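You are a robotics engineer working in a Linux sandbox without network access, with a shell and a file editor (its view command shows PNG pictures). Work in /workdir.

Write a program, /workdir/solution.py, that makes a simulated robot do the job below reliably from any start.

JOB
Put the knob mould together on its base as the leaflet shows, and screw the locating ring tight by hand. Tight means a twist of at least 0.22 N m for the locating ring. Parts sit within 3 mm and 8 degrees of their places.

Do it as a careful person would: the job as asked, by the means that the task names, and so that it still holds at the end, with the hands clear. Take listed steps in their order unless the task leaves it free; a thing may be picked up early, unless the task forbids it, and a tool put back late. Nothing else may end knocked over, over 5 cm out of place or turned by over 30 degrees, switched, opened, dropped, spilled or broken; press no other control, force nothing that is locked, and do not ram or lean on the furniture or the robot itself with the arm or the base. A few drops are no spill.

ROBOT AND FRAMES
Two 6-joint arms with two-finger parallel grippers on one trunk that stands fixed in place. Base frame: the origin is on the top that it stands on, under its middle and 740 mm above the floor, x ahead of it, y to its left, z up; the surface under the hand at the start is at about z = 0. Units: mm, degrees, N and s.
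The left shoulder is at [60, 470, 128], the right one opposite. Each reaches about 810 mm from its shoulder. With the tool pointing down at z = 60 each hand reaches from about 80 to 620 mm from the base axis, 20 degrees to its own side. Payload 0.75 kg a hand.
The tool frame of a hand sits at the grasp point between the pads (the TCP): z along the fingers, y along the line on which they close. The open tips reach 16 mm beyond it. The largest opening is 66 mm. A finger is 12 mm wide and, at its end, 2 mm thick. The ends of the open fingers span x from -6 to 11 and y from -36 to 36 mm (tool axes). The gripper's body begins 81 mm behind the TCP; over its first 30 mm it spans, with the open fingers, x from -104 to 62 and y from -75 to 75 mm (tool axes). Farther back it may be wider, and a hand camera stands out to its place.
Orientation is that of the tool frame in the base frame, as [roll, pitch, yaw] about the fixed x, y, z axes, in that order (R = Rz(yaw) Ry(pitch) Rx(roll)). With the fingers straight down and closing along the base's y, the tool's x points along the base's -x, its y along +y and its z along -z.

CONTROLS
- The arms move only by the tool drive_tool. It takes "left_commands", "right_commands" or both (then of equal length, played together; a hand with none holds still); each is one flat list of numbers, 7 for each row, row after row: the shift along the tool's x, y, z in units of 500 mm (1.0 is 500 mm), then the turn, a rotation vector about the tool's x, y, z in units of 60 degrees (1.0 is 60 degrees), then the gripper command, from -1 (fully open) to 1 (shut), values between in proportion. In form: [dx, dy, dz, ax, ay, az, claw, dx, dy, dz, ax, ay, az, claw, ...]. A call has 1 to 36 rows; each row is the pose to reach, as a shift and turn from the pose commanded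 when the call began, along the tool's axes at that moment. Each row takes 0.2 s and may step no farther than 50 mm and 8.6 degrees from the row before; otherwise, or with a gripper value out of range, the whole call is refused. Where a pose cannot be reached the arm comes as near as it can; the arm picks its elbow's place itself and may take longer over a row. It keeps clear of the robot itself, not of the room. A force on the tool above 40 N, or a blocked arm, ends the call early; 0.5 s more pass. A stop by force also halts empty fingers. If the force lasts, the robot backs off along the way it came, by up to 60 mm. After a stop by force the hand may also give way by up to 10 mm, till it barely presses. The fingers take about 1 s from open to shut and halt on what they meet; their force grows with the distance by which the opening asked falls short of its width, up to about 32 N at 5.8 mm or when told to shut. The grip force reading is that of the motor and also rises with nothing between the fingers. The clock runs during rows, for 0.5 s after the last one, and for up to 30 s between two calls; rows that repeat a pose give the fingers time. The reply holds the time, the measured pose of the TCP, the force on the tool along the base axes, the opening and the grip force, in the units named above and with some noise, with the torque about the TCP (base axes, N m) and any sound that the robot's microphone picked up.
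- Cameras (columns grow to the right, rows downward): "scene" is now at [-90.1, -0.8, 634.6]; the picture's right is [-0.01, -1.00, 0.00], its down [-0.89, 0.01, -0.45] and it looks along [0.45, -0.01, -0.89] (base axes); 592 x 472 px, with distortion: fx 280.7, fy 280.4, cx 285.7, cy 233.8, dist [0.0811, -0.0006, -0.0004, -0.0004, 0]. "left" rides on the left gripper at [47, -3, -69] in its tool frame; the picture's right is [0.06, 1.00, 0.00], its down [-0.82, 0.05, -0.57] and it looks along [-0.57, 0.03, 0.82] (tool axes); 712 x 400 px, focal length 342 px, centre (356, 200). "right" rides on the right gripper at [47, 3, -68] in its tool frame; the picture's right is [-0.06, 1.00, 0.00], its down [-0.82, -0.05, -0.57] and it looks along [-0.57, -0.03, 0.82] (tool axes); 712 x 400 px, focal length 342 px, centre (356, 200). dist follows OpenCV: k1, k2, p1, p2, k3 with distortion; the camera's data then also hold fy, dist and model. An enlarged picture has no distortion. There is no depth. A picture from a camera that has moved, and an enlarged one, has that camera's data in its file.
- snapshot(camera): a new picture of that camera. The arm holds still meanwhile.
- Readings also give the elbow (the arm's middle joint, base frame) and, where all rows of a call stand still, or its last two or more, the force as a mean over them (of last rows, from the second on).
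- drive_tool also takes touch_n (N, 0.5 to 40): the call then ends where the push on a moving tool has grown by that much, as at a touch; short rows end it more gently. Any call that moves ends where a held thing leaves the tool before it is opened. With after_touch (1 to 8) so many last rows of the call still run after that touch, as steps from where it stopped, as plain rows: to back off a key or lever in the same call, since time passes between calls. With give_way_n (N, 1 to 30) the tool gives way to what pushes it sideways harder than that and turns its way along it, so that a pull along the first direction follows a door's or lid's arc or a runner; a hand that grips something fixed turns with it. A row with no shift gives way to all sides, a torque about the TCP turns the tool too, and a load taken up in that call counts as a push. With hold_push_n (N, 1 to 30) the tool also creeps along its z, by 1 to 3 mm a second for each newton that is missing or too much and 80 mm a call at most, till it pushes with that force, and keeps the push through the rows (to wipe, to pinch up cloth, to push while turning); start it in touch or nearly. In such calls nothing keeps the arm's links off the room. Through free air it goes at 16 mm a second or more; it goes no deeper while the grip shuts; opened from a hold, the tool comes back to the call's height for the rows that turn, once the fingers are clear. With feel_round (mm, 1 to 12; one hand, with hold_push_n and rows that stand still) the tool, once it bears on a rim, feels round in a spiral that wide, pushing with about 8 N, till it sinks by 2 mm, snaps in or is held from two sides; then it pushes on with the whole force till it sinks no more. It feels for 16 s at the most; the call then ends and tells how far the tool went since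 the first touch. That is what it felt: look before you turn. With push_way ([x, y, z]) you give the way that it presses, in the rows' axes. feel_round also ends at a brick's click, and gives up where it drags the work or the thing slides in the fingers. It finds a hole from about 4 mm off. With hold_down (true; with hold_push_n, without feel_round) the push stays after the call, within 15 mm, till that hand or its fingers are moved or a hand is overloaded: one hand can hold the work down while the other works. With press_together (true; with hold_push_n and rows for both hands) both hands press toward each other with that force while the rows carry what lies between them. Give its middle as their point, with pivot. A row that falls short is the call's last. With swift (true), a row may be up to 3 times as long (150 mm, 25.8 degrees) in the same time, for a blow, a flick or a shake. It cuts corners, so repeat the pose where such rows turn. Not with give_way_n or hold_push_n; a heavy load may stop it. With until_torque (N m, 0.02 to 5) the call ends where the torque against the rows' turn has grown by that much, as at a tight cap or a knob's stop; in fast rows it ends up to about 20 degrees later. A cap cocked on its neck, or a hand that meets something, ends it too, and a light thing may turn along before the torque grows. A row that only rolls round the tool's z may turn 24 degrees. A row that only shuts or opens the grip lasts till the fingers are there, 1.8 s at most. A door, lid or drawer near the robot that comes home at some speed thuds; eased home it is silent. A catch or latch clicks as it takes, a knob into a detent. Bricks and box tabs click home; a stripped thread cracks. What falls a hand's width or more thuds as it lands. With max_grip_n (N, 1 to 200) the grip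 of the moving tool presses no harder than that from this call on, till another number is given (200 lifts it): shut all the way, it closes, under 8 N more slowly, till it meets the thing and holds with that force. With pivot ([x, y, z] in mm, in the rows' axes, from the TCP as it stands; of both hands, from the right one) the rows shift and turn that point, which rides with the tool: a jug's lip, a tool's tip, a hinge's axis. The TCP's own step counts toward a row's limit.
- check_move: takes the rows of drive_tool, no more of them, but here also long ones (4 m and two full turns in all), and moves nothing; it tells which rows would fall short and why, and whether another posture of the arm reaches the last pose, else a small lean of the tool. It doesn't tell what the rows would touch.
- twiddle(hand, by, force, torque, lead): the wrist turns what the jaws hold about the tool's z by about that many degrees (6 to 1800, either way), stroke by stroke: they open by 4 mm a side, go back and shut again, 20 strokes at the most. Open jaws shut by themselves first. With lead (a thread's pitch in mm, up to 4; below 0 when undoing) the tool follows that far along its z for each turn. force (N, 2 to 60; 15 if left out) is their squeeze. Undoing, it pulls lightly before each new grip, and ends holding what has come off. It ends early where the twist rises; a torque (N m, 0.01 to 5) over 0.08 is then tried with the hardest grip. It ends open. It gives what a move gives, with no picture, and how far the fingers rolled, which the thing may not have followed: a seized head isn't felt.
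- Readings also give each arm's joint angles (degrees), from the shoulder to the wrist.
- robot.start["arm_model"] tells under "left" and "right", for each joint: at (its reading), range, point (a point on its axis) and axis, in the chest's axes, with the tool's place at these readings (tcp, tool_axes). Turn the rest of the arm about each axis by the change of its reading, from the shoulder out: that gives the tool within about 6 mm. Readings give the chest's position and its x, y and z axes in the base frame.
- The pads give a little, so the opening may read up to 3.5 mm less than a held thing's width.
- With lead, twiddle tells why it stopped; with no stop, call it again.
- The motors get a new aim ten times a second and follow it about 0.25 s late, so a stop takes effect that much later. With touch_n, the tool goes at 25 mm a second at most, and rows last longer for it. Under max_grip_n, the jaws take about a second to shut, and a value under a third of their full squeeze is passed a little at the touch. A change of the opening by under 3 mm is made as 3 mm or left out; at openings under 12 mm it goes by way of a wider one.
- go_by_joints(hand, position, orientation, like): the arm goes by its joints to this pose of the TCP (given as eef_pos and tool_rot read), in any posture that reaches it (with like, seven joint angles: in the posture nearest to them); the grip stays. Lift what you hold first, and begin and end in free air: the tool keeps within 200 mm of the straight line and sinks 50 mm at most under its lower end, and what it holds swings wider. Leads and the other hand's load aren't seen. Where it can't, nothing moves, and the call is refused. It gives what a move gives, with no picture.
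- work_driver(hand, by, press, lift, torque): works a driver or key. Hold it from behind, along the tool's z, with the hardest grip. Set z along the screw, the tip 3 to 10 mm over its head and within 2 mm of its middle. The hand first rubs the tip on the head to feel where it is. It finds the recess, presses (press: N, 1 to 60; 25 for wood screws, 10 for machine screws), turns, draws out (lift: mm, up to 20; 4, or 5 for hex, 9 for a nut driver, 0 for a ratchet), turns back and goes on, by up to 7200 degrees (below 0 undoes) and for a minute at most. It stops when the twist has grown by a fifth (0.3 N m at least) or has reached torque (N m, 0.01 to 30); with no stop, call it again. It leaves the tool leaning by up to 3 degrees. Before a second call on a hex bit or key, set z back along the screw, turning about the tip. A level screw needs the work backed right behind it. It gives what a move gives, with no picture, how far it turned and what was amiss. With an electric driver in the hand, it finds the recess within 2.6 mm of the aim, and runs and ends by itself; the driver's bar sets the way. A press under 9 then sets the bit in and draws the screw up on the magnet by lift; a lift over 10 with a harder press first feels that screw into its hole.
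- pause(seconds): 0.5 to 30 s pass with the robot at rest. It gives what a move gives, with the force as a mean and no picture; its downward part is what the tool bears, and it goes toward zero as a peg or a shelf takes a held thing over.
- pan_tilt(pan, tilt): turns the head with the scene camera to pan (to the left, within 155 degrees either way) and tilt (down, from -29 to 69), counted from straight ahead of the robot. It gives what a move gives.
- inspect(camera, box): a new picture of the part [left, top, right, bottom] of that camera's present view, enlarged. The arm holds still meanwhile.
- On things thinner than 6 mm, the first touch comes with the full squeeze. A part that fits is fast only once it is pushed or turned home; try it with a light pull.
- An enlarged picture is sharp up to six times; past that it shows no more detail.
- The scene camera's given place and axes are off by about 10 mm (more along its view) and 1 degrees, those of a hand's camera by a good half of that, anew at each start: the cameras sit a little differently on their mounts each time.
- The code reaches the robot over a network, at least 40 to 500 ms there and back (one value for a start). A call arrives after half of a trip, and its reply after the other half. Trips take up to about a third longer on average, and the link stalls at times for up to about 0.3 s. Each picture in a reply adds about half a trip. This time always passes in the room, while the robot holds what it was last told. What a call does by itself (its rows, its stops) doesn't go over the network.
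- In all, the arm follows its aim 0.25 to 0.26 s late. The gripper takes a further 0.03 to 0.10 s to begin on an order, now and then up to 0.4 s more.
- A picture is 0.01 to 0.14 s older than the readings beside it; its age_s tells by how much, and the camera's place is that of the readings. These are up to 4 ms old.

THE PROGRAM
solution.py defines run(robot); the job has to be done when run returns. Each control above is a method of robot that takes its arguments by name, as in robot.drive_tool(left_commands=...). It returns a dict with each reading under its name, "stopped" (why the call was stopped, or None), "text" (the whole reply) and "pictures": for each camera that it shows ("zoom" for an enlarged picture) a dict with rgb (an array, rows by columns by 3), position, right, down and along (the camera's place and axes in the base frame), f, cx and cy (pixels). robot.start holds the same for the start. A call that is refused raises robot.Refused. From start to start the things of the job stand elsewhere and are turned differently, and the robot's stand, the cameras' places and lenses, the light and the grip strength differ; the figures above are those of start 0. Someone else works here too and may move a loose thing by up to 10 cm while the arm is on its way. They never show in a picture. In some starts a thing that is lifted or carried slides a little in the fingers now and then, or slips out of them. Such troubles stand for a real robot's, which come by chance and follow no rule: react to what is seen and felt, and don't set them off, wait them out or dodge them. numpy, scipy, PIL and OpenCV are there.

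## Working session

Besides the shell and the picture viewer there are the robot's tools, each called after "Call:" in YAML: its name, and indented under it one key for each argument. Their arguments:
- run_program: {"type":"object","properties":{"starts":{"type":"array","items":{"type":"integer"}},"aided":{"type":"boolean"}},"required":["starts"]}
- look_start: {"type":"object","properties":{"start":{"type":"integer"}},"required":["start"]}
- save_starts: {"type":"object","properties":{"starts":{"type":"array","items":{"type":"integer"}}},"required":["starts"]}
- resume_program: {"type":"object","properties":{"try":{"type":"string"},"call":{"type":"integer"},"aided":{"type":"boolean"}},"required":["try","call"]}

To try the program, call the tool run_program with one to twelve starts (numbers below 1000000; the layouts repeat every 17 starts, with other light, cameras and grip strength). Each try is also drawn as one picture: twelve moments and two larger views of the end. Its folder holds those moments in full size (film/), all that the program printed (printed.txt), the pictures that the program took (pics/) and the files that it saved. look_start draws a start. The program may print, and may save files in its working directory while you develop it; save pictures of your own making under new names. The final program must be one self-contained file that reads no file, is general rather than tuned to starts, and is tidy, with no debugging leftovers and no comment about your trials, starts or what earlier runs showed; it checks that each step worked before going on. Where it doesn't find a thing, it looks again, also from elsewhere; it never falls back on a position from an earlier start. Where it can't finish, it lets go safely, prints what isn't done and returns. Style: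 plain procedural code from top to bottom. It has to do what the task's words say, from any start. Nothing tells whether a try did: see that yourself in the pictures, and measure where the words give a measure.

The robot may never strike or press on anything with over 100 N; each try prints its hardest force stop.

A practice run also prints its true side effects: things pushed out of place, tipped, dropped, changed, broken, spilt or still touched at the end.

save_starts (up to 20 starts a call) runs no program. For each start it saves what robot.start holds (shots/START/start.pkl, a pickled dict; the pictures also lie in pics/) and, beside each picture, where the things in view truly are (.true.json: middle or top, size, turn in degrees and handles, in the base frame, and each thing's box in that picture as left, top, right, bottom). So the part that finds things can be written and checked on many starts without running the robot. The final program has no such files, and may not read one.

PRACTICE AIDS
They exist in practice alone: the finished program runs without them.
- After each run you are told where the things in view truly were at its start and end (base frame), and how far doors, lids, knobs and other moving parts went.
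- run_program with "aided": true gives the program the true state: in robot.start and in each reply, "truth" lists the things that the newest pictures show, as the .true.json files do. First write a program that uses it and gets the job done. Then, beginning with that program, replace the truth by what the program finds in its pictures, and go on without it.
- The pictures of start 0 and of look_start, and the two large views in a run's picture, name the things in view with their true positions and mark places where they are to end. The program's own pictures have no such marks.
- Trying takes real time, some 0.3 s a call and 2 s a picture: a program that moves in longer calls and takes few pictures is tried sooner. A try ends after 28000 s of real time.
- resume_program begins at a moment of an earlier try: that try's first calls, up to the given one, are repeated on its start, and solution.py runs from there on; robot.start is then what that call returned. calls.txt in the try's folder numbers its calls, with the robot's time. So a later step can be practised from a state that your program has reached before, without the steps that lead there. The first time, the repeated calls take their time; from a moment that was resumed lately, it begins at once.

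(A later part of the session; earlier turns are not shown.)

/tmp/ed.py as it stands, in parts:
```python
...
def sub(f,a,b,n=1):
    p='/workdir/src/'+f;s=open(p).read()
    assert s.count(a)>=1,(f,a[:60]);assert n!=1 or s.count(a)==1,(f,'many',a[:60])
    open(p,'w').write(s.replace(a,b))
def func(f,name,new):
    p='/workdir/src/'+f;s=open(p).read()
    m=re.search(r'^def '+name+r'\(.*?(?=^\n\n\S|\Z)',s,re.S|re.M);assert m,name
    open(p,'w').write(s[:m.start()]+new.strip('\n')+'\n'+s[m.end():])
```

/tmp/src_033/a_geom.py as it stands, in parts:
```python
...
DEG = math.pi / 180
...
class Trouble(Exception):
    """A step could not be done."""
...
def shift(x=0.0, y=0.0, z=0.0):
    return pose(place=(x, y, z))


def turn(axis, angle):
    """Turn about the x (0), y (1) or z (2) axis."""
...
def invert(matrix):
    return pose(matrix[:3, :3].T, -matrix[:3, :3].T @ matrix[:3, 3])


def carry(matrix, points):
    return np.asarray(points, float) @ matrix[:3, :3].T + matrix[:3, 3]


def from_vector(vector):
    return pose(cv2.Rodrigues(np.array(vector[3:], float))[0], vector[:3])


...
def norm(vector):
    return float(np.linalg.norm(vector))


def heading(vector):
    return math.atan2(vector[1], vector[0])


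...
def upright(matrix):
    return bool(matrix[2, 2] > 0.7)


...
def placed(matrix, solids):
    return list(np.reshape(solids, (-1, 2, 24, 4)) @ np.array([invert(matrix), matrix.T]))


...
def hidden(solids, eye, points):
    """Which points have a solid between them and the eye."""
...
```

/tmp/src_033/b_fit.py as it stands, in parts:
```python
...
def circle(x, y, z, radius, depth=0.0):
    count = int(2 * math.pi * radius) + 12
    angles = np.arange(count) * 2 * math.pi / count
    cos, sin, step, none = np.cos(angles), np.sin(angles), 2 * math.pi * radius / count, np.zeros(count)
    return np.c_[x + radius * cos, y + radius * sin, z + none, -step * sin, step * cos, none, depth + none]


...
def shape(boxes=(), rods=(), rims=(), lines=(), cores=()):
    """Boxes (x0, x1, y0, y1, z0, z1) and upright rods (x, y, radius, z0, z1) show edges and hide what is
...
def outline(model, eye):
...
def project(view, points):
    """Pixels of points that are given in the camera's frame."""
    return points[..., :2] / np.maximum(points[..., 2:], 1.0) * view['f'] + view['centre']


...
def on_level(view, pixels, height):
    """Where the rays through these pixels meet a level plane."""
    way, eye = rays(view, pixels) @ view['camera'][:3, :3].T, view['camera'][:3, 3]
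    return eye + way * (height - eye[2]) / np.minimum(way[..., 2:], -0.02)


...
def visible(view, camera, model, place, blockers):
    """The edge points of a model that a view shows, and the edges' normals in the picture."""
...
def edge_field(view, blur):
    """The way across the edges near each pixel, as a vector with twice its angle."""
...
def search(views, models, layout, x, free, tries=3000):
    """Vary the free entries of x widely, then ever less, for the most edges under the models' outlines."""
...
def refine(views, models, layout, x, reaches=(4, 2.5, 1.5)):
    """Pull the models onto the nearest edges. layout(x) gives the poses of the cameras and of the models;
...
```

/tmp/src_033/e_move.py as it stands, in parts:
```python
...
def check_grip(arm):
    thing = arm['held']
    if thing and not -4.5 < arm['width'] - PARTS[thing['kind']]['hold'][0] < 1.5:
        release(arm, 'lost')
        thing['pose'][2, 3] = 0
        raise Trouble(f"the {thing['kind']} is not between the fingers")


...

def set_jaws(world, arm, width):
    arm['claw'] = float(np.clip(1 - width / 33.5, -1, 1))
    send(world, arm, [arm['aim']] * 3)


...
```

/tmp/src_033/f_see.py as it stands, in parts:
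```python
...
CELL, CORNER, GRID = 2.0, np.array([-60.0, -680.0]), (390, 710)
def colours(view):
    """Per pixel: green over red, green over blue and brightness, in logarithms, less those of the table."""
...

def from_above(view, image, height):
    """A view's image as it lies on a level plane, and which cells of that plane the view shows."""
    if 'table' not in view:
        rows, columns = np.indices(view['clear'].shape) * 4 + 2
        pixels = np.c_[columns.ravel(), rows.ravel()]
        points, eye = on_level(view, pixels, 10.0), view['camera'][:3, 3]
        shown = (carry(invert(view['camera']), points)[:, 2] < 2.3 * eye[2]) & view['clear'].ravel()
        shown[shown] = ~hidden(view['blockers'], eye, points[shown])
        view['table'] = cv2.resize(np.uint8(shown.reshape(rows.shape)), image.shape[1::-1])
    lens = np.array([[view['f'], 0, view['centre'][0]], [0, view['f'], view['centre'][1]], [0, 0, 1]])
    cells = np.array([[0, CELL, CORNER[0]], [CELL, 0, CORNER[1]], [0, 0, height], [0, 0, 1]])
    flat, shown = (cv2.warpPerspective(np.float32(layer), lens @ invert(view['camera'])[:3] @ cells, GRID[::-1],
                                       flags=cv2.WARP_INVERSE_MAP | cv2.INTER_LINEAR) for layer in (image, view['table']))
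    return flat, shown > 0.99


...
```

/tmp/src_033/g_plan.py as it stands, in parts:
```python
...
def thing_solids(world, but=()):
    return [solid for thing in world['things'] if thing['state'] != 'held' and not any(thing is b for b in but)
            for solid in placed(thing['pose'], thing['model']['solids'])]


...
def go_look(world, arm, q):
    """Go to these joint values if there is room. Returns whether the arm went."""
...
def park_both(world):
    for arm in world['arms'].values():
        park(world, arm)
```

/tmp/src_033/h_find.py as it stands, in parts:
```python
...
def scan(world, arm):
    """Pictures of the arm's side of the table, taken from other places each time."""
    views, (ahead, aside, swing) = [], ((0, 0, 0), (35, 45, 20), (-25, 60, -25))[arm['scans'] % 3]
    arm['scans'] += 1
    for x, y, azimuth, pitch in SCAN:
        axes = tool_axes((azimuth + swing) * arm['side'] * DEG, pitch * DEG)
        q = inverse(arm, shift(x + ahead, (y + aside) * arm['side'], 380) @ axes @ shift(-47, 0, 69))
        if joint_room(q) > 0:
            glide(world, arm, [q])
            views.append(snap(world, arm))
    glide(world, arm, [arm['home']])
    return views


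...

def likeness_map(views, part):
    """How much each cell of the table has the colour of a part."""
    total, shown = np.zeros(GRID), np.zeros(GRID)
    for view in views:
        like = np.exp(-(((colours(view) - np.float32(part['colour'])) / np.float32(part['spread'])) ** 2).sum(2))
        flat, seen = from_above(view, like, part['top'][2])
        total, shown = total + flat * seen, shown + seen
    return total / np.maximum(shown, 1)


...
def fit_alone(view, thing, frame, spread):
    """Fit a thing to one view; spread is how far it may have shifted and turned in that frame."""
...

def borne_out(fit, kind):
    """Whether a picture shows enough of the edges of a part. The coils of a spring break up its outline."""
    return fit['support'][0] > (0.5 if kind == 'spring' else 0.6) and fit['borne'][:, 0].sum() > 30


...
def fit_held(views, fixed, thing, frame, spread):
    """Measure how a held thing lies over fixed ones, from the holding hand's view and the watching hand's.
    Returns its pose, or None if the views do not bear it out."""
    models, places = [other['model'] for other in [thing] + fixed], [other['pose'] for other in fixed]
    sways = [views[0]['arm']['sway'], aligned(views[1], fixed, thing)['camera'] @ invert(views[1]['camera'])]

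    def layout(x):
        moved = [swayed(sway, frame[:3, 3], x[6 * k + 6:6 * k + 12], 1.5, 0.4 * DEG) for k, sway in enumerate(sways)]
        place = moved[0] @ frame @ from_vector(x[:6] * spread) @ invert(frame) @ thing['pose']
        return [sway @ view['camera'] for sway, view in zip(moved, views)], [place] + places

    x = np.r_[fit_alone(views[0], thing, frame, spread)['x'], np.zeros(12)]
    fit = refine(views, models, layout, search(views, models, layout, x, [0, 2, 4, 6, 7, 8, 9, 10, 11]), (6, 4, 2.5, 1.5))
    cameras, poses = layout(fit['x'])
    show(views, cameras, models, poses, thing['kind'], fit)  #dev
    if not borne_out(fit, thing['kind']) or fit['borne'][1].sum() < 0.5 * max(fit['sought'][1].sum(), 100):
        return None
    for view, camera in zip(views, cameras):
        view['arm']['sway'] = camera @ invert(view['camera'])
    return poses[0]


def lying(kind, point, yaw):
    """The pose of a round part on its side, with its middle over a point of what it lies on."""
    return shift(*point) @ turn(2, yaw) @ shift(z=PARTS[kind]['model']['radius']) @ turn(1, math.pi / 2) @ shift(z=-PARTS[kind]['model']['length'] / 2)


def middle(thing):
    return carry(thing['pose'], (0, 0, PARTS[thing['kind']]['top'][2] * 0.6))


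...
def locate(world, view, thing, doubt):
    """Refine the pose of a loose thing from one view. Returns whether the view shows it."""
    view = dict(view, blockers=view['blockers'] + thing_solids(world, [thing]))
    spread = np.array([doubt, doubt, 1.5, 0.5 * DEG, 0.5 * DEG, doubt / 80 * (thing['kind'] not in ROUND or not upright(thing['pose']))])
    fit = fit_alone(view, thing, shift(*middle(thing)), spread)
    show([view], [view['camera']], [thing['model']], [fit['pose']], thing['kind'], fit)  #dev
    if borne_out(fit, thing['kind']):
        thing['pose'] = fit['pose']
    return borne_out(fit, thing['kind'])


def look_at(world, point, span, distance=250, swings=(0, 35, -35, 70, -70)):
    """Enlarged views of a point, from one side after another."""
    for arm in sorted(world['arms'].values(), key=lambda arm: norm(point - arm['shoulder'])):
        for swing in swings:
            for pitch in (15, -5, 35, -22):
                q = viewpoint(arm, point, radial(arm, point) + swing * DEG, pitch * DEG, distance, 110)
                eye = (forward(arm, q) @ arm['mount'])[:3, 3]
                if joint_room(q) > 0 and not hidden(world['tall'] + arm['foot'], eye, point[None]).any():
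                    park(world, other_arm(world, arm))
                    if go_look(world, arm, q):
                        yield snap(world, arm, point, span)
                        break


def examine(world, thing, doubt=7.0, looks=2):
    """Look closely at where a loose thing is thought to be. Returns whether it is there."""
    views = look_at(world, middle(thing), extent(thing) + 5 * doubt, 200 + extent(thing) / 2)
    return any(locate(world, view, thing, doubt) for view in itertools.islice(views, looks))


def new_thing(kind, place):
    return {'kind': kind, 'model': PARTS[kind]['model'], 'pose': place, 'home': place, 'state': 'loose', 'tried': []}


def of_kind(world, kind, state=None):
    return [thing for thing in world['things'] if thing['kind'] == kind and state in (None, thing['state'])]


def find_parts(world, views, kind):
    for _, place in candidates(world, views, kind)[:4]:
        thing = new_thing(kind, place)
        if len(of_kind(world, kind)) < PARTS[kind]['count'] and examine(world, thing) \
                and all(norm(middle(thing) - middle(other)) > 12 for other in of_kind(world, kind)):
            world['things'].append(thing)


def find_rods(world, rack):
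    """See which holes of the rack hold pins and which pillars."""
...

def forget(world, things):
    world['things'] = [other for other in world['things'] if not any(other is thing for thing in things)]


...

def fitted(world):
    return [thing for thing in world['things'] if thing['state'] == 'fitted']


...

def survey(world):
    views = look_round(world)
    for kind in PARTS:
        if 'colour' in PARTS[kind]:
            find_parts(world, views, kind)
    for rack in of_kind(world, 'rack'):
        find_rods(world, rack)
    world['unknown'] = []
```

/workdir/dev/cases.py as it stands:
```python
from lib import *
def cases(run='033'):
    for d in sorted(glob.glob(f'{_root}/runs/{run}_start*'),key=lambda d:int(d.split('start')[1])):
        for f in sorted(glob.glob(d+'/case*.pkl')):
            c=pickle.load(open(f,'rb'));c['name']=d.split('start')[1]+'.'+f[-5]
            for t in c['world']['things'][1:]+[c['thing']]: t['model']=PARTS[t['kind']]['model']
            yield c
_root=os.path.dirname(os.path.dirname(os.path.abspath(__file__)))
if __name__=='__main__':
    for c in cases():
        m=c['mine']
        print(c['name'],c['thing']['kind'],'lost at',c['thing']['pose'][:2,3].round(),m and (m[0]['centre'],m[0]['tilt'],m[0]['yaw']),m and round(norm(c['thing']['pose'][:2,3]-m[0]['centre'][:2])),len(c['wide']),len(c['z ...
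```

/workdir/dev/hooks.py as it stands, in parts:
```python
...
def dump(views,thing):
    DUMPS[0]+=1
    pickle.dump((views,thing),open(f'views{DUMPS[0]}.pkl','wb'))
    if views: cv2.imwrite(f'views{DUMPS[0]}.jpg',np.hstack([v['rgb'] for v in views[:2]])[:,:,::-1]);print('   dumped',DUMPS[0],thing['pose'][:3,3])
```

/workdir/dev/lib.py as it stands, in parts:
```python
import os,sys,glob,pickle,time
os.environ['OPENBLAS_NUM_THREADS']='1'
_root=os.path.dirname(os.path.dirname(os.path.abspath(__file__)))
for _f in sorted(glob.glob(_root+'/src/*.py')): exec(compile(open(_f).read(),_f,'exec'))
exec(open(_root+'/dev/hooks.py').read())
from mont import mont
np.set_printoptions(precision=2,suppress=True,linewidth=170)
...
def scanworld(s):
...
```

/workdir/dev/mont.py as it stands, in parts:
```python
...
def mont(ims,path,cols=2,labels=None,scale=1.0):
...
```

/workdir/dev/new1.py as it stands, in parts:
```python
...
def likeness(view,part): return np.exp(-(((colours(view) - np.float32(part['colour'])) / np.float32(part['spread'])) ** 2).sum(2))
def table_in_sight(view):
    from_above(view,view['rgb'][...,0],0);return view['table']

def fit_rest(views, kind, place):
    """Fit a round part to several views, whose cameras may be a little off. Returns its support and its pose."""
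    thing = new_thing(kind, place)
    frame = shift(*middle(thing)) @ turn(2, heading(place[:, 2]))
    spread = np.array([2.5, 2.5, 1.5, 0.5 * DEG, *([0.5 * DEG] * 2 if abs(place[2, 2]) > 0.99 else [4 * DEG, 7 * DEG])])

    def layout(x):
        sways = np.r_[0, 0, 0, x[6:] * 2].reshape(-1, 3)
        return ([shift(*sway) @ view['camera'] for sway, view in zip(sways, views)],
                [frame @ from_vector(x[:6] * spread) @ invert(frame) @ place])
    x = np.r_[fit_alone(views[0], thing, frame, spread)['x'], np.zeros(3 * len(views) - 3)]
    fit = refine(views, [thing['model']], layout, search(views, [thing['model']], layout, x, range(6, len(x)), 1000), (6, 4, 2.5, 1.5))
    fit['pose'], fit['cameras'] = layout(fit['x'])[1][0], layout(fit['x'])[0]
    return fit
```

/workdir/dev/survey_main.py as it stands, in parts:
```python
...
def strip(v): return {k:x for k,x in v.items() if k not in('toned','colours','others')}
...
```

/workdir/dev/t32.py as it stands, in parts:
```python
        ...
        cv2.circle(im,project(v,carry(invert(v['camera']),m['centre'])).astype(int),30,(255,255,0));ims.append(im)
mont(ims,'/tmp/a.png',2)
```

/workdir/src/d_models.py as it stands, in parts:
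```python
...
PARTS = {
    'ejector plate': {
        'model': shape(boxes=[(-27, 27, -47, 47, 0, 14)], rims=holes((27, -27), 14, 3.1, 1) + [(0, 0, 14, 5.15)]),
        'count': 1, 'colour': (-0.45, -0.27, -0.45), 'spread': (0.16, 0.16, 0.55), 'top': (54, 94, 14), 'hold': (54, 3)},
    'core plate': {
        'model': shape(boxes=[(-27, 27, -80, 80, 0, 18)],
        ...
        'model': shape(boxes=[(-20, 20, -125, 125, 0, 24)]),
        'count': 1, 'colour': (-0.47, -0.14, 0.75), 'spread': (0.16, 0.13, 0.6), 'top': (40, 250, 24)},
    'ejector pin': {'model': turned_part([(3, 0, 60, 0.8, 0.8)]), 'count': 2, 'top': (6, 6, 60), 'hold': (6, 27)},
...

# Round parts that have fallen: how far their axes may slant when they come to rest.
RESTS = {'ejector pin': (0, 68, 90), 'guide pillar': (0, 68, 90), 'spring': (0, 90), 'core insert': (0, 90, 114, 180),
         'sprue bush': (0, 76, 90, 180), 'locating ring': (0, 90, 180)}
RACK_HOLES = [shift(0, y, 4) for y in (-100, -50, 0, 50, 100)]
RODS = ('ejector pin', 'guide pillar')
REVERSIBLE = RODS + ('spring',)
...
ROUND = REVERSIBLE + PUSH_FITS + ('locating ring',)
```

```bash
cd /workdir/dev; python - <<'E'
from ed import *
# ---- models
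s=open('../src/d_models.py').read()
a=s.index("\n# Round parts that have fallen");b=s.index("RACK_HOLES =")
s=s[:a]+s[b:]
s+='''
# Parts that have fallen: the slants of their axes at which they come to rest, those at which they can be put
# down (from under 45 degrees they drop upright), and where along the axis they are taken.
FALLEN = {'ejector pin': ((0, 62, 76, 90), (90,), 42), 'guide pillar': ((0, 62, 76, 90), (90,), 44),
          'spring': ((0, 90), (15, 90), 9.4), 'core insert': ((0, 90, 114, 180), (35, 114), 5),
          'sprue bush': ((0, 76, 90, 180), (95,), 29), 'locating ring': ((0, 90, 180), (25, 100), 9.5)}
'''
open('../src/d_models.py','w').write(s)
# ---- seeing
func('f_see.py','from_above','''
def table_in_sight(view):
    """Which pixels of a view show the table nearby, or something low on it."""
    if 'table' not in view:
        rows, columns = np.indices(view['clear'].shape) * 4 + 2
        pixels = np.c_[columns.ravel(), rows.ravel()]
        points, eye = on_level(view, pixels, 10.0), view['camera'][:3, 3]
        shown = (carry(invert(view['camera']), points)[:, 2] < 2.3 * eye[2]) & view['clear'].ravel()
        shown[shown] = ~hidden(view['blockers'], eye, points[shown])
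        view['table'] = cv2.resize(np.uint8(shown.reshape(rows.shape)), view['rgb'].shape[1::-1])
    return view['table']


def from_above(view, image, height):
    """A view's image as it lies on a level plane, and which cells of that plane the view shows."""
    lens = np.array([[view['f'], 0, view['centre'][0]], [0, view['f'], view['centre'][1]], [0, 0, 1]])
    cells = np.array([[0, CELL, CORNER[0]], [CELL, 0, CORNER[1]], [0, 0, height], [0, 0, 1]])
    flat, shown = (cv2.warpPerspective(np.float32(layer), lens @ invert(view['camera'])[:3] @ cells, GRID[::-1],
                                       flags=cv2.WARP_INVERSE_MAP | cv2.INTER_LINEAR) for layer in (image, table_in_sight(view)))
    return flat, shown > 0.99
''')
func('h_find.py','likeness_map','''
def likeness(view, part):
    """How much each pixel has the colour of a part."""
    return np.exp(-(((colours(view) - np.float32(part['colour'])) / np.float32(part['spread'])) ** 2).sum(2))


def likeness_map(views, part):
    total, shown = np.zeros(GRID), np.zeros(GRID)
    for view in views:
        flat, seen = from_above(view, likeness(view, part), part['top'][2])
        total, shown = total + flat * seen, shown + seen
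    return total / np.maximum(shown, 1)
''')
sub('h_find.py',"""    arm['scans'] += 1
""","""    arm['scans'] += 1
    set_jaws(world, arm, WIDE_OPEN)
""")
sub('e_move.py',"def set_jaws(world, arm, width):\n    arm['claw'] = float(np.clip(1 - width / 33.5, -1, 1))","WIDE_OPEN = 67\n\n\ndef set_jaws(world, arm, width):\n    arm['claw'] = float(np.clip(1 - 2 * width / WIDE_OPEN, -1, 1))")
sub('h_find.py',"""                    if go_look(world, arm, q):
                        yield snap""","""                    if go_look(world, arm, q):
                        if span is None:
                            set_jaws(world, arm, WIDE_OPEN)
                        yield snap""")
sub('h_find.py','"""Enlarged views of a point, from one side after another."""','"""Views of a point, from one side after another; enlarged if a span is given."""')
func('h_find.py','borne_out','''
def borne_out(fit, thing):
    """Whether a picture shows enough of the edges of a part. Coils and reflections break up its outline."""
    least = 0.45 if thing['fallen'] else 0.5 if thing['kind'] == 'spring' else 0.6
    return fit['support'][0] > least and fit['borne'][:, 0].sum() > 30
''')
sub('h_find.py',"borne_out(fit, thing['kind'])","borne_out(fit, thing)",0)
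sub('j_work.py',"borne_out(fit, thing['kind'])","borne_out(fit, thing)",0)
sub('j_work.py',"borne_out(fit, kind)","borne_out(fit, thing)",0)
s=open('../src/h_find.py').read()
a=s.index("def lying(");b=s.index("def middle(");s=s[:a]+s[b:]
open('../src/h_find.py','w').write(s)
sub('h_find.py',"""    spread = np.array([doubt, doubt, 1.5, 0.5 * DEG, 0.5 * DEG, doubt / 80 * (thing['kind'] not in ROUND or not upright(thing['pose']))])
""","""    tilt = (2 if thing['fallen'] else 0.5) * DEG
    spread = np.array([doubt, doubt, 1.5, tilt, tilt, doubt / 80 * (thing['kind'] not in ROUND or thing['fallen'])])
""")
func('h_find.py','new_thing','''
def new_thing(kind, place):
    """A part that has fallen over is taken by its thickest piece, and with less room for the fingers."""
    model, fallen = PARTS[kind]['model'], not upright(place)
    girth = 2 * model['radius'] if fallen else PARTS[kind]['hold'][0]
    return {'kind': kind, 'model': model, 'pose': place, 'home': place, 'state': 'loose', 'tried': [],
            'fallen': fallen, 'girth': girth, 'opening': min(66, girth + (12 if fallen else 20))}
''')
sub('d_models.py',"'top': (40, 250, 24)}","'top': (40, 250, 24), 'hold': (40, 4)}")
sub('e_move.py',"PARTS[thing['kind']]['hold'][0] < 1.5","thing['girth'] < 1.5")
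s=open('../src/h_find.py').read()
a=s.index("def forget(");b=s.index("def fitted(");tail=s[b:];s=s[:a]
b=tail.index("def survey(");s+=tail[b:];tail=tail[:b]
open('../src/h_find.py','w').write(s)
open('../src/h_lost.py','w').write('''

# ---------------------------------------------------------------- finding what has been moved or has fallen

def lowest(model, place):
    return carry(place, model['edges'][:, :3])[:, 2].min()


def resting(kind, point, yaw, slant):
    """The pose of a part whose axis slants so far, with its middle over a point of what it rests on."""
    model = PARTS[kind]['model']
    place = turn(2, yaw) @ turn(1, slant) @ shift(z=-model['edges'][:, 2].max() / 2)
    return shift(*point) @ shift(z=-lowest(model, place)) @ place


def ways_to_rest(kind):
    """Slants and yaws, in degrees."""
    if kind not in ROUND:
        return [(slant, yaw) for slant, span in ((0, 180), (18, 360)) for yaw in range(0, span, 5)]
    spans = {0: 1, 180: 1, 90: 180 if kind in REVERSIBLE else 360}
    return [(slant, yaw) for slant in FALLEN[kind][0] for yaw in range(0, spans.get(slant, 360), 10 if kind in RODS else 20)]


def floor_heights(world, points):
    """The height of the known things at these places on the table."""
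    floor = np.zeros(GRID, np.float32)
    for _, corners in sorted(thing_solids(world), key=lambda solid: solid[1, :, 2].max()):
        cells = np.int32((corners[:, 1::-1] - CORNER[::-1]) / CELL + 0.5)
        cv2.fillConvexPoly(floor, cv2.convexHull(cells), float(corners[:, 2].max()))
    return floor[tuple(np.clip((points - CORNER) / CELL + 0.5, 0, np.array(GRID) - 1).astype(int).T)]


def strange_edges(world, view, kind, point):
    """The edge field of a view, less the edges of known things and of other colours; and where it is in sight."""
    scale = view['f'] / max(carry(invert(view['camera']), point)[2], 150)
    field, solids = edge_field(view, 1.4 * scale), thing_solids(world)
    field /= np.maximum(np.linalg.norm(field, axis=2, keepdims=True), 0.5 / max(1.0, scale))
    if 'colour' in PARTS[kind]:
        field *= np.minimum(1, 4 * cv2.GaussianBlur(likeness(view, PARTS[kind]), (0, 0), 3 * scale))[..., None]
    for thing in world['things']:
        points, _ = visible(view, view['camera'], thing['model'], thing['pose'], solids)
        for pixel in project(view, carry(invert(view['camera']) @ thing['pose'], points)):
            cv2.circle(field, np.int32(pixel + 0.5), round(3.2 * scale), (0, 0), -1)
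    shown = cv2.erode(table_in_sight(view), np.ones((int(20 * scale) + 1,) * 2))
    return np.dstack([field, np.ones(shown.shape, np.float32)]) * shown[..., None]


def outline_met(view, field, model, place, offsets):
    """For each offset of a model: how much of its outline lies on edges, and how much is in sight."""
    eye, relative = view['camera'][:3, 3], invert(view['camera']) @ place
    edges = outline(model, carry(invert(place), eye))
    edges = edges[~hidden(placed(place, model['solids']), eye, carry(place, edges[:, :3]))]
    edges = edges[::len(edges) // 40 + 1]
    near = carry(relative, edges[:, :3])
    dx, dy = (project(view, near + edges[:, 3:6] @ relative[:3, :3].T) - project(view, near)).T
    length = np.hypot(dx, dy) + 1e-6
    weights = np.c_[(dy * dy - dx * dx) / length, -2 * dx * dy / length, length] / length.sum()
    pixels = project(view, near + (offsets @ view['camera'][:3, :3])[:, None])
    met = (cv2.remap(field, np.float32(pixels), None, cv2.INTER_LINEAR) * np.float32(weights)).sum(1)
    return met[:, 0] + met[:, 1], met[:, 2]


def likely_rests(world, views, kind, point, reach, step):
    """Slide the outline of a part, in each way that it can rest, over the views round a point.
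    Returns the merit, the slant and the best pose of each way, the likeliest first."""
    steps = np.arange(-reach, reach + 1, step)
    offsets = np.reshape(np.meshgrid(steps, steps), (2, -1)).T
    offsets = np.c_[offsets, floor_heights(world, offsets + point[:2])]
    fields, found = [strange_edges(world, view, kind, point) for view in views], []
    for slant, yaw in ways_to_rest(kind):
        place = resting(kind, point * (1, 1, 0), yaw * DEG, slant * DEG)
        met, shown = np.reshape([outline_met(view, field, PARTS[kind]['model'], place, offsets)
                                 for view, field in zip(views, fields)], (len(views), 2, len(steps), -1)).swapaxes(0, 1)
        merit = cv2.blur(sum(cv2.dilate(one, np.ones((3, 3))) for one in met) / np.maximum(shown.sum(0), 1.5), (3, 3))
        found.append((float(merit.max()), slant, shift(*offsets[merit.argmax()]) @ place))
    return sorted(found, key=lambda one: -one[0])


def fit_rest(views, thing):
    """Fit a part to views whose cameras may be a little off against each other."""
    place = thing['pose']
    turns = (4, 4, 3) if thing['kind'] not in ROUND else (0.5, 0.5, 0.5) if abs(place[2, 2]) > 0.99 else (0.5, 4, 7)
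    frame, spread = shift(*middle(thing)) @ turn(2, heading(place[:, 2])), np.r_[2.5, 2.5, 1.5, np.array(turns) * DEG]

    def layout(x):
        sways = np.r_[0, 0, 0, 2 * x[6:]].reshape(-1, 3)
        return ([shift(*sway) @ view['camera'] for sway, view in zip(sways, views)],
                [frame @ from_vector(x[:6] * spread) @ invert(frame) @ place])
    x = np.r_[fit_alone(views[0], thing, frame, spread)['x'], np.zeros(3 * len(views) - 3)]
    x = search(views, [thing['model']], layout, x, range(6, len(x)), 1000)
    fit = refine(views, [thing['model']], layout, x, (6, 4, 2.5, 1.5))
    fit['thing'] = new_thing(thing['kind'], layout(fit['x'])[1][0])
    fit['cameras'] = layout(fit['x'])[0]  #dev
    return fit


def fallen_part(world, views, kind, point):
    """The part that two close views show near a point, whichever way up it is, or None."""
    rests = [rest for rest in likely_rests(world, views, kind, point, 40, 2) if rest[0] > (0.4 if kind in RODS else 0.18)]
    places = [place for slant in {rest[1] for rest in rests} for place in [rest[2] for rest in rests if rest[1] == slant][:4]]
    places += [rack['pose'] @ hole for rack in of_kind(world, 'rack') * (kind in RODS) for hole in RACK_HOLES
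               if norm((rack['pose'] @ hole)[:2, 3] - point[:2]) < 40]
    views = [dict(view, blockers=view['blockers'] + thing_solids(world)) for view in views]
    fits = [fit for fit in (fit_rest(views, new_thing(kind, place)) for place in places)
            if all(norm(middle(fit['thing']) - middle(other)) > 8 for other in world['things'][1:] if other['kind'] in ROUND)]
    fit = max(fits, key=lambda fit: fit['support'][0] - 0.004 * fit['x'] @ fit['x'], default=None)
    if fit: show(views, fit['cameras'], [fit['thing']['model']], [fit['thing']['pose']], kind, fit); print('  FALLEN', kind, round(rests[0][0], 2) if rests else 0, fit['support'].round(2), middle(fit['thing']).round(), round(math.acos(min(1, fit['thing']['pose'][2, 2])) / DEG), round(heading(fit['thing']['pose'][:, 2]) / DEG))  #dev
    return fit['thing'] if fit and borne_out(fit, fit['thing']) else None


def identify(world, kind, point):
    """Look for a part near a point from two sides. Returns whether it was found."""
    size = max(PARTS[kind]['top'])
    point = np.r_[point[:2], floor_heights(world, point[None, :2]) + 10]
    views = list(itertools.islice(look_at(world, point, size + 80, 210 + size / 2, (0, 60, -60, 30, -30)), 2))
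    dump(views, {'pose': shift(*point), 'kind': kind, 'things': world['things']})  #dev
    thing = len(views) == 2 and fallen_part(world, views, kind, point)
    world['things'] += [thing] if thing else []
    return bool(thing)


def likely_places(world, views, kind):
    """Where wide views show something like a part, the likeliest first."""
    sights, found, places = [from_above(view, view['rgb'][..., 0], 0)[1] for view in views], [], []
    for i, j in itertools.product(range(45, 330, 90), range(70, 650, 90)):
        covers = [sight[i - 45:i + 45, j - 45:j + 45].mean() for sight in sights]
        near = [views[k] for k in np.argsort(covers)[-3:] if covers[k] > 0.1]
        if near:
            found += likely_rests(world, near, kind, np.r_[np.array([i, j]) * CELL + CORNER, 0], 90, 3)
    for merit, _, place in sorted(found, key=lambda one: -one[0]):
        point = middle(new_thing(kind, place))
        if merit > (0.3 if kind in RODS else 0.12) and all(norm((point - other)[:2]) > 40 for other in places):
            places.append(point)
    return places


def forget(world, things):
    world['things'] = [other for other in world['things'] if not any(other is thing for thing in things)]


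def find_again(world, thing):
    """Look where a part was last, and then round that place. Rods go along with their rack."""
    kind = thing['kind']
    forget(world, [thing])
    if kind in RODS and not all(examine(world, rack, 2.0) for rack in of_kind(world, 'rack')):
        find_missing(world, kind)
    elif not identify(world, kind, middle(thing)):
        views = list(itertools.islice(look_at(world, middle(thing) * (1, 1, 0), None, 380, (0, 60, -60, 30, -30)), 3))
        dump(views, {'pose': thing['pose'], 'kind': kind, 'things': world['things']})  #dev
        if not any(identify(world, kind, point) for point in likely_places(world, views, kind)[:3]):
            find_missing(world, kind)


def find_missing(world, kind):
    """Look over the whole table again."""
    views = []
    for arm in world['arms'].values():
        park_both(world)
        views += scan(world, arm)
    dump(views, {'pose': np.eye(4), 'kind': kind, 'things': world['things']})  #dev
    if kind in RODS:
        forget(world, of_kind(world, 'rack') + [rod for rods in RODS for rod in of_kind(world, rods, 'loose') if not rod['fallen']])
        find_parts(world, views, 'rack')
        for rack in of_kind(world, 'rack'):
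            find_rods(world, rack)
    for point in likely_places(world, views, kind)[:5]:
        if len(of_kind(world, kind)) < PARTS[kind]['count']:
            identify(world, kind, point)
    if not of_kind(world, kind, 'loose'):
        raise Trouble(f'no {kind} is to be seen')


'''+tail.rstrip()+'\n')
E
cat > t34.py <<'E'
from cases import *
def show(*a): pass
mode=sys.argv[1];want=sys.argv[2:]
for c in cases():
    kind=c['thing']['kind']
    if not c['mine'] or want and c['name'] not in want and kind.split()[-1] not in want: continue
    m=c['mine'][0];w=c['world'];t0=time.time()
    if mode=='zoom':
        print(c['name'],m['centre'],m['tilt'],m['yaw'],end='');t=fallen_part(w,c['zoom'][:2],kind,c['point'])
        if not t: print('   NOT FOUND')
    if mode=='neg':
        for k in PARTS:
            if k!=kind and k!='rack' and (k in ROUND or c['name'][-1]=='1'):
                sys.stdout=open('/tmp/null','w');t=fallen_part(w,c['zoom'][:2],k,c['point']);sys.stdout=sys.__stdout__
                if t: print(c['name'],kind,open('/tmp/null').read().strip(),[x['centre'] for x in c['truth'] if x['name'].endswith(k) and norm(middle(t)[:2]-x['centre'][:2])<20][:1],flush=True)
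    if mode=='wide':
        p=likely_places(w,c['wide'],kind);d=[round(norm(q[:2]-m['centre'][:2])) for q in p]
        print(c['name'],kind[-6:],m['tilt'],'away',round(norm(c['thing']['pose'][:2,3]-m['centre'][:2])),d[:5],round(time.time()-t0),'s',flush=True)
E
(timeout 570 python t34.py wide > /tmp/o1.txt 2>&1 &) ; timeout 560 python t34.py zoom | cut -c1-150
```

```text
1.1 [377.0, 218.0, 18.0] 0 145.0  FALLEN sprue bush 0.53 [0.89] [378. 212.  18.] 0 165
1.2 [355.0, -205.0, 37.0] 0 -90.0  FALLEN guide pillar 0.41 [0.9] [ 350. -212.   45.] 0 126
1.3 [158.0, 172.0, 10.0] 0 11.0  FALLEN spring 0.9 [0.81] [159. 166.   5.] 0 144
1.4 [277.0, 131.0, 17.0] 90 -128.0  FALLEN ejector pin 0.7 [0.92] [273. 129.  15.] 90 141
1.5 [410.0, -7.0, 12.0] 90 100.0  FALLEN core insert 0.48 [0.84] [411. -14.  13.] 91 -171
1.6 [265.0, -175.0, 10.0] 0 -118.0  FALLEN locating ring 0.79 [0.88] [ 262. -180.    9.] 0 -134
1.7 [415.0, 167.0, 15.0] 175 -64.0  fit007 cavity plate sup [0.58] n [221 167] x [ 0.6  0.3 -1.8 -0.9 -2.1  0. ]
  FALLEN cavity plate 0.46 [0.58] [417. 161.  17.] 10 -134
   NOT FOUND
2.1 [17.0, -345.0, 21.0] 90 -106.0  FALLEN locating ring 0.55 [0.87] [  14. -344.   22.] 91 -16
2.2 [255.0, -305.0, 37.0] 0 -90.0  FALLEN guide pillar 0.46 [0.93] [ 250. -304.   43.] 0 114
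2.3 [332.0, -40.0, 11.0] 90 -72.0  FALLEN sprue bush 0.41 [0.73] [326. -40.  11.] 91 19
2.4 [191.0, -86.0, 3.0] 90 -76.0  FALLEN ejector pin 0.84 [0.77] [193. -91.  10.] 84 11
2.5 [304.0, -68.0, 10.0] 0 -3.0  FALLEN core insert 0.79 [0.94] [298. -67.   7.] 0 -92
2.6 [129.0, -99.0, 10.0] 0 -152.0  FALLEN spring 0.89 [0.84] [124. -97.   6.] 0 -62
2.7 [311.0, 169.0, 14.0] 0 77.0  FALLEN cavity plate 0.76 [0.96] [303. 171.  12.] 0 -112
4.1 [179.0, 10.0, 12.0] 90 -111.0  FALLEN core insert 0.51 [0.91] [178.   8.  12.] 90 159
4.2 [434.0, -22.0, 10.0] 180 90.0  FALLEN locating ring 0.7 [0.82] [430. -24.   7.] 180 -142
4.3 [363.0, -176.0, 27.0] 90 -162.0  FALLEN ejector pin 0.7 [0.71] [ 354. -174.   28.] 90 109
4.4 [362.0, 84.0, 11.0] 90 -68.0  fit018 sprue bush sup [0.61] n [123 120] x [-0.7  0.4 -0.1 -0.   0.9  0.6]
  FALLEN sprue bush 0.34 [0.61] [359.  83.  11.] 94 -156
4.5 [355.0, -355.0, 37.0] 0 -88.0  FALLEN guide pillar 0.46 [0.93] [ 349. -356.   43.] 0 110
4.6 [397.0, -33.0, 7.0] 90 85.0  fit020 spring sup [0.53] n [82 79] x [-0.4  0.3 -0.2  0.   0.9 -0.5]
  FALLEN spring 0.71 [0.53] [390. -35.   7.] 94 -3
4.7 [431.0, 215.0, 32.0] 0 -177.0  FALLEN cavity plate 0.57 [0.92] [427. 214.  31.] 0 -107
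6.1 [288.0, 240.0, 17.0] 90 -91.0  FALLEN ejector pin 0.77 [0.72] [282. 244.  17.] 88 178
6.2 [303.0, 237.0, 21.0] 90 169.0  fit023 spring sup [0.66] n [82 94] x [-0.   0.  -1.4  0.   1.  -0.4]
  FALLEN spring 0.7 [0.66] [304. 237.  19.] 94 77
6.3 [355.0, -55.0, 37.0] 0 -93.0  FALLEN guide pillar 0.41 [0.95] [356. -52.  45.] 0 153
6.4 [293.0, 120.0, 10.0] 0 -88.0  FALLEN core insert 0.7 [0.94] [295. 123.   8.] 0 141
6.5 [381.0, 207.0, 11.0] 90 -17.0  FALLEN sprue bush 0.4 [0.73] [382. 210.  11.] 90 74
6.6 [442.0, 122.0, 10.0] 0 43.0  FALLEN locating ring 0.83 [0.87] [444. 125.  10.] 0 141
6.7 [464.0, 480.0, 14.0] 0 54.0  FALLEN cavity plate 0.82 [0.95] [463. 483.  12.] 0 -82
7.1 [317.0, -16.0, 7.0] 90 157.0  FALLEN spring 0.69 [0.73] [314. -18.   6.] 96 68
7.2 [310.0, -67.0, 10.0] 105 123.0  FALLEN ejector pin 0.71 [0.78] [318. -60.  -1.] 101 18
7.3 [239.0, -278.0, 11.0] 90 -80.0  FALLEN sprue bush 0.31 [0.8] [ 239. -279.   12.] 90 -169
7.4 [434.0, -414.0, 10.0] 0 146.0  FALLEN locating ring 0.8 [0.91] [ 436. -414.    8.] 0 -48
7.5 [358.0, -202.0, 6.0] 90 -19.0  FALLEN guide pillar 0.79 [0.8] [ 360. -195.    5.] 90 71
7.6 [397.0, -118.0, 11.0] 114 130.0  fit034 core insert sup [0.49] n [94 72] x [ 0.4 -0.3 -0.2 -0.  -1.6 -1.1]
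  FALLEN core insert 0.47 [0.49] [ 397. -118.   12.] 108 153
7.7 [251.0, 233.0, 9.0] 0 -98.0  FALLEN core plate 0.71 [0.81] [247. 233.  12.] 1 -167
8.1 [355.0, -206.0, 34.0] 0 -90.0  FALLEN ejector pin 0 [0.82] [ 350. -203.   38.] 0 104
8.2 [354.0, -405.0, 37.0] 0 -89.0  FALLEN guide pillar 0 [0.89] [ 348. -404.   44.] 0 -179
8.3 [121.0, -174.0, 10.0] 0 145.0  FALLEN spring 0.91 [0.82] [ 116. -170.    6.] 0 -53
8.4 [236.0, -191.0, 21.0] 90 115.0  FALLEN locating ring 0.61 [0.82] [ 230. -189.   21.] 90 24
8.5 [183.0, 66.0, 10.0] 0 147.0  FALLEN core insert 0.73 [0.97] [177.  68.   7.] 0 -150
8.6 [331.0, -169.0, 11.0] 90 123.0  FALLEN sprue bush 0.43 [0.73] [ 325. -167.   11.] 90 33
8.7 [353.0, -7.0, 17.0] 19 -90.0  FALLEN core plate 0.71 [0.8] [347.  -5.  19.] 19 0
10.1 [316.0, -102.0, 18.0] 180 -111.0  FALLEN sprue bush 0.53 [0.77] [ 316. -105.   17.] 180 -41
10.2 [55.0, 123.0, 11.0] 114 86.0  FALLEN core insert 0.37 [0.76] [ 61. 125.  11.] 115 -123
10.3 [355.0, -305.0, 37.0] 0 -90.0  FALLEN guide pillar 0.46 [0.92] [ 351. -309.   45.] 0 163
11.1 [305.0, -205.0, 34.0] 0 -90.0  FALLEN ejector pin 0 [0.91] [ 304. -206.   39.] 0 135
11.2 [397.0, 93.0, 11.0] 90 -136.0  fit047 sprue bush sup [0.62] n [ 96 114] x [-0.1  0.3  0.3 -0.  -0.9 -1. ]
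  FALLEN sprue bush 0.46 [0.62] [395.  94.  11.] 86 -47
11.3 [48.0, 171.0, 10.0] 0 56.0  FALLEN core insert 0.63 [0.94] [ 47. 170.   9.] 1 66
11.4 [363.0, -39.0, 10.0] 180 94.0  FALLEN locating ring 0.65 [0.86] [363. -39.   8.] 180 114
11.5 [6.0, 146.0, 7.0] 90 68.0  fit050 spring sup [0.57] n [96 93] x [-0.2  0.2 -0.8 -0.   0.9  0.3]
  FALLEN spring 0.75 [0.57] [  6. 142.   6.] 94 162
11.6 [258.0, 13.0, 20.0] 90 -1.0  FALLEN guide pillar 0.68 [0.79] [258.  19.  19.] 91 89
11.7 [138.0, 264.0, 7.0] 0 114.0  FALLEN ejector plate 0.84 [0.92] [137. 264.   9.] 0 83
12.1 [534.0, -258.0, 10.0] 0 58.0  FALLEN locating ring 0.36 [0.86] [ 532. -262.    6.] 0 19
12.2 [314.0, 169.0, 21.0] 90 -38.0  fit054 spring sup [0.6] n [86 99] x [ 0.1 -0.  -0.9  0.   0.8 -1.4]
  FALLEN spring 0.59 [0.6] [312. 165.  20.] 93 50
12.3 [359.0, 102.0, 11.0] 90 -57.0  FALLEN sprue bush 0.37 [0.73] [359. 100.  11.] 90 33
12.4 [132.0, 36.0, 10.0] 0 -142.0  FALLEN core insert 0.84 [0.94] [130.  33.   8.] 0 22
12.5 [355.0, -5.0, 34.0] 1 -96.0  FALLEN ejector pin 0 [0.95] [353.  -8.  39.] 1 26
12.6 [355.0, -155.0, 37.0] 0 -92.0  FALLEN guide pillar 0 [0.85] [ 352. -158.   43.] 0 115
12.7 [217.0, 347.0, 7.0] 0 -3.0  FALLEN ejector plate 0.69 [0.93] [216. 345.  10.] 0 -14
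13.1 [395.0, -2.0, 10.0] 0 -7.0  FALLEN spring 0.89 [0.87] [396.  -2.   4.] 0 -97
13.3 [242.0, -178.0, 3.0] 90 -117.0  FALLEN ejector pin 0.79 [0.78] [ 235. -178.    2.] 90 153
13.4 [249.0, 45.0, 24.0] 0 -32.0  FALLEN core insert 0.66 [0.95] [251.  45.  21.] 0 -131
13.5 [143.0, -6.0, 11.0] 90 -100.0  fit063 sprue bush sup [0.64] n [105 143] x [-0.2 -2.   1.2  0.  -1.3  1. ]
  FALLEN sprue bush 0.35 [0.64] [145.  -8.  13.] 85 -13
```

```bash
sleep 400; cat /tmp/o1.txt | paste - - | column -t -s$'\t' | cut -c1-170
```

```text
bash: column: command not found
```

```bash
cat /tmp/o1.txt | paste - - | cut -c1-170
```

```text
1.1 e bush 0 away 14 [5] 12 s	1.2 pillar 0 away 6 [130, 209, 208, 207, 11] 27 s
1.3 spring 0 away 27 [4, 276] 9 s	1.4 or pin 90 away 13 [289, 197, 58, 226, 9] 39 s
1.5 insert 90 away 71 [13, 230] 16 s	1.6 g ring 0 away 252 [1, 384, 235, 304] 11 s
1.7  plate 175 away 126 [3, 91, 97, 44, 59] 45 s	2.1 g ring 90 away 404 [45, 399, 64, 4] 9 s
2.2 pillar 0 away 5 [370, 262, 357, 382, 261] 34 s	2.3 e bush 90 away 102 [25, 22] 16 s
2.4 or pin 90 away 81 [2, 194, 315, 54, 413] 30 s	2.5 insert 0 away 75 [4] 14 s
2.6 spring 0 away 16 [3, 170] 6 s	2.7  plate 0 away 79 [8, 66, 73, 66, 61] 40 s
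4.1 insert 90 away 29 [5, 313] 15 s	4.2 g ring 180 away 151 [7, 198, 167] 9 s
4.3 or pin 90 away 102 [11, 504, 141, 252, 372] 28 s	4.4 e bush 90 away 115 [17, 30] 11 s
4.5 pillar 0 away 6 [296, 239, 269, 196, 176] 23 s	4.6 spring 90 away 125 [6, 286] 5 s
4.7  plate 0 away 73 [5, 70, 73, 99, 108] 28 s	6.1 or pin 90 away 40 [7, 227, 183, 137, 316] 27 s
6.2 spring 90 away 48 [3, 154] 5 s	6.3 pillar 0 away 4 [327, 1, 290, 211, 234] 28 s
6.4 insert 0 away 17 [3] 14 s	6.5 e bush 90 away 53 [3] 11 s
6.6 g ring 0 away 53 [4, 179, 46] 7 s	6.7  plate 0 away 43 [4, 54, 63, 57, 64] 24 s
7.1 spring 90 away 59 [3, 310] 6 s	
```

```bash
cd /workdir/dev; cat > t35.py <<'E'
from cases import *
want=sys.argv[1:];ims=[]
for c in cases():
    kind=c['thing']['kind']
    if c['name'] not in want: continue
    m=c['mine'][0];w=c['world'];p=likely_places(w,c['wide'],kind)
    print(c['name'],[round(norm(q[:2]-m['centre'][:2])) for q in p[:6]])
    for v in c['wide']:
        im=v['rgb'].copy()
        for k,q in enumerate(p[:4]):
            px=project(v,carry(invert(v['camera']),q)).clip(-999,999).astype(int);cv2.circle(im,px,14,(255,0,255));cv2.putText(im,str(k),px+14,0,0.6,(255,0,255),2)
        cv2.circle(im,project(v,carry(invert(v['camera']),m['centre'])).astype(int),30,(255,255,0));ims.append(im)
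mont(ims,'/tmp/a.png',3,scale=0.7)
E
python t35.py 1.4 2.2 7.2 11.6
```

```text
1.4 [289, 197, 58, 226, 9, 243]
2.2 [370, 262, 357, 382, 261, 204]
7.2 [378, 362, 341, 7, 350, 104]
11.6 [123, 209, 311, 257, 6, 166]
```

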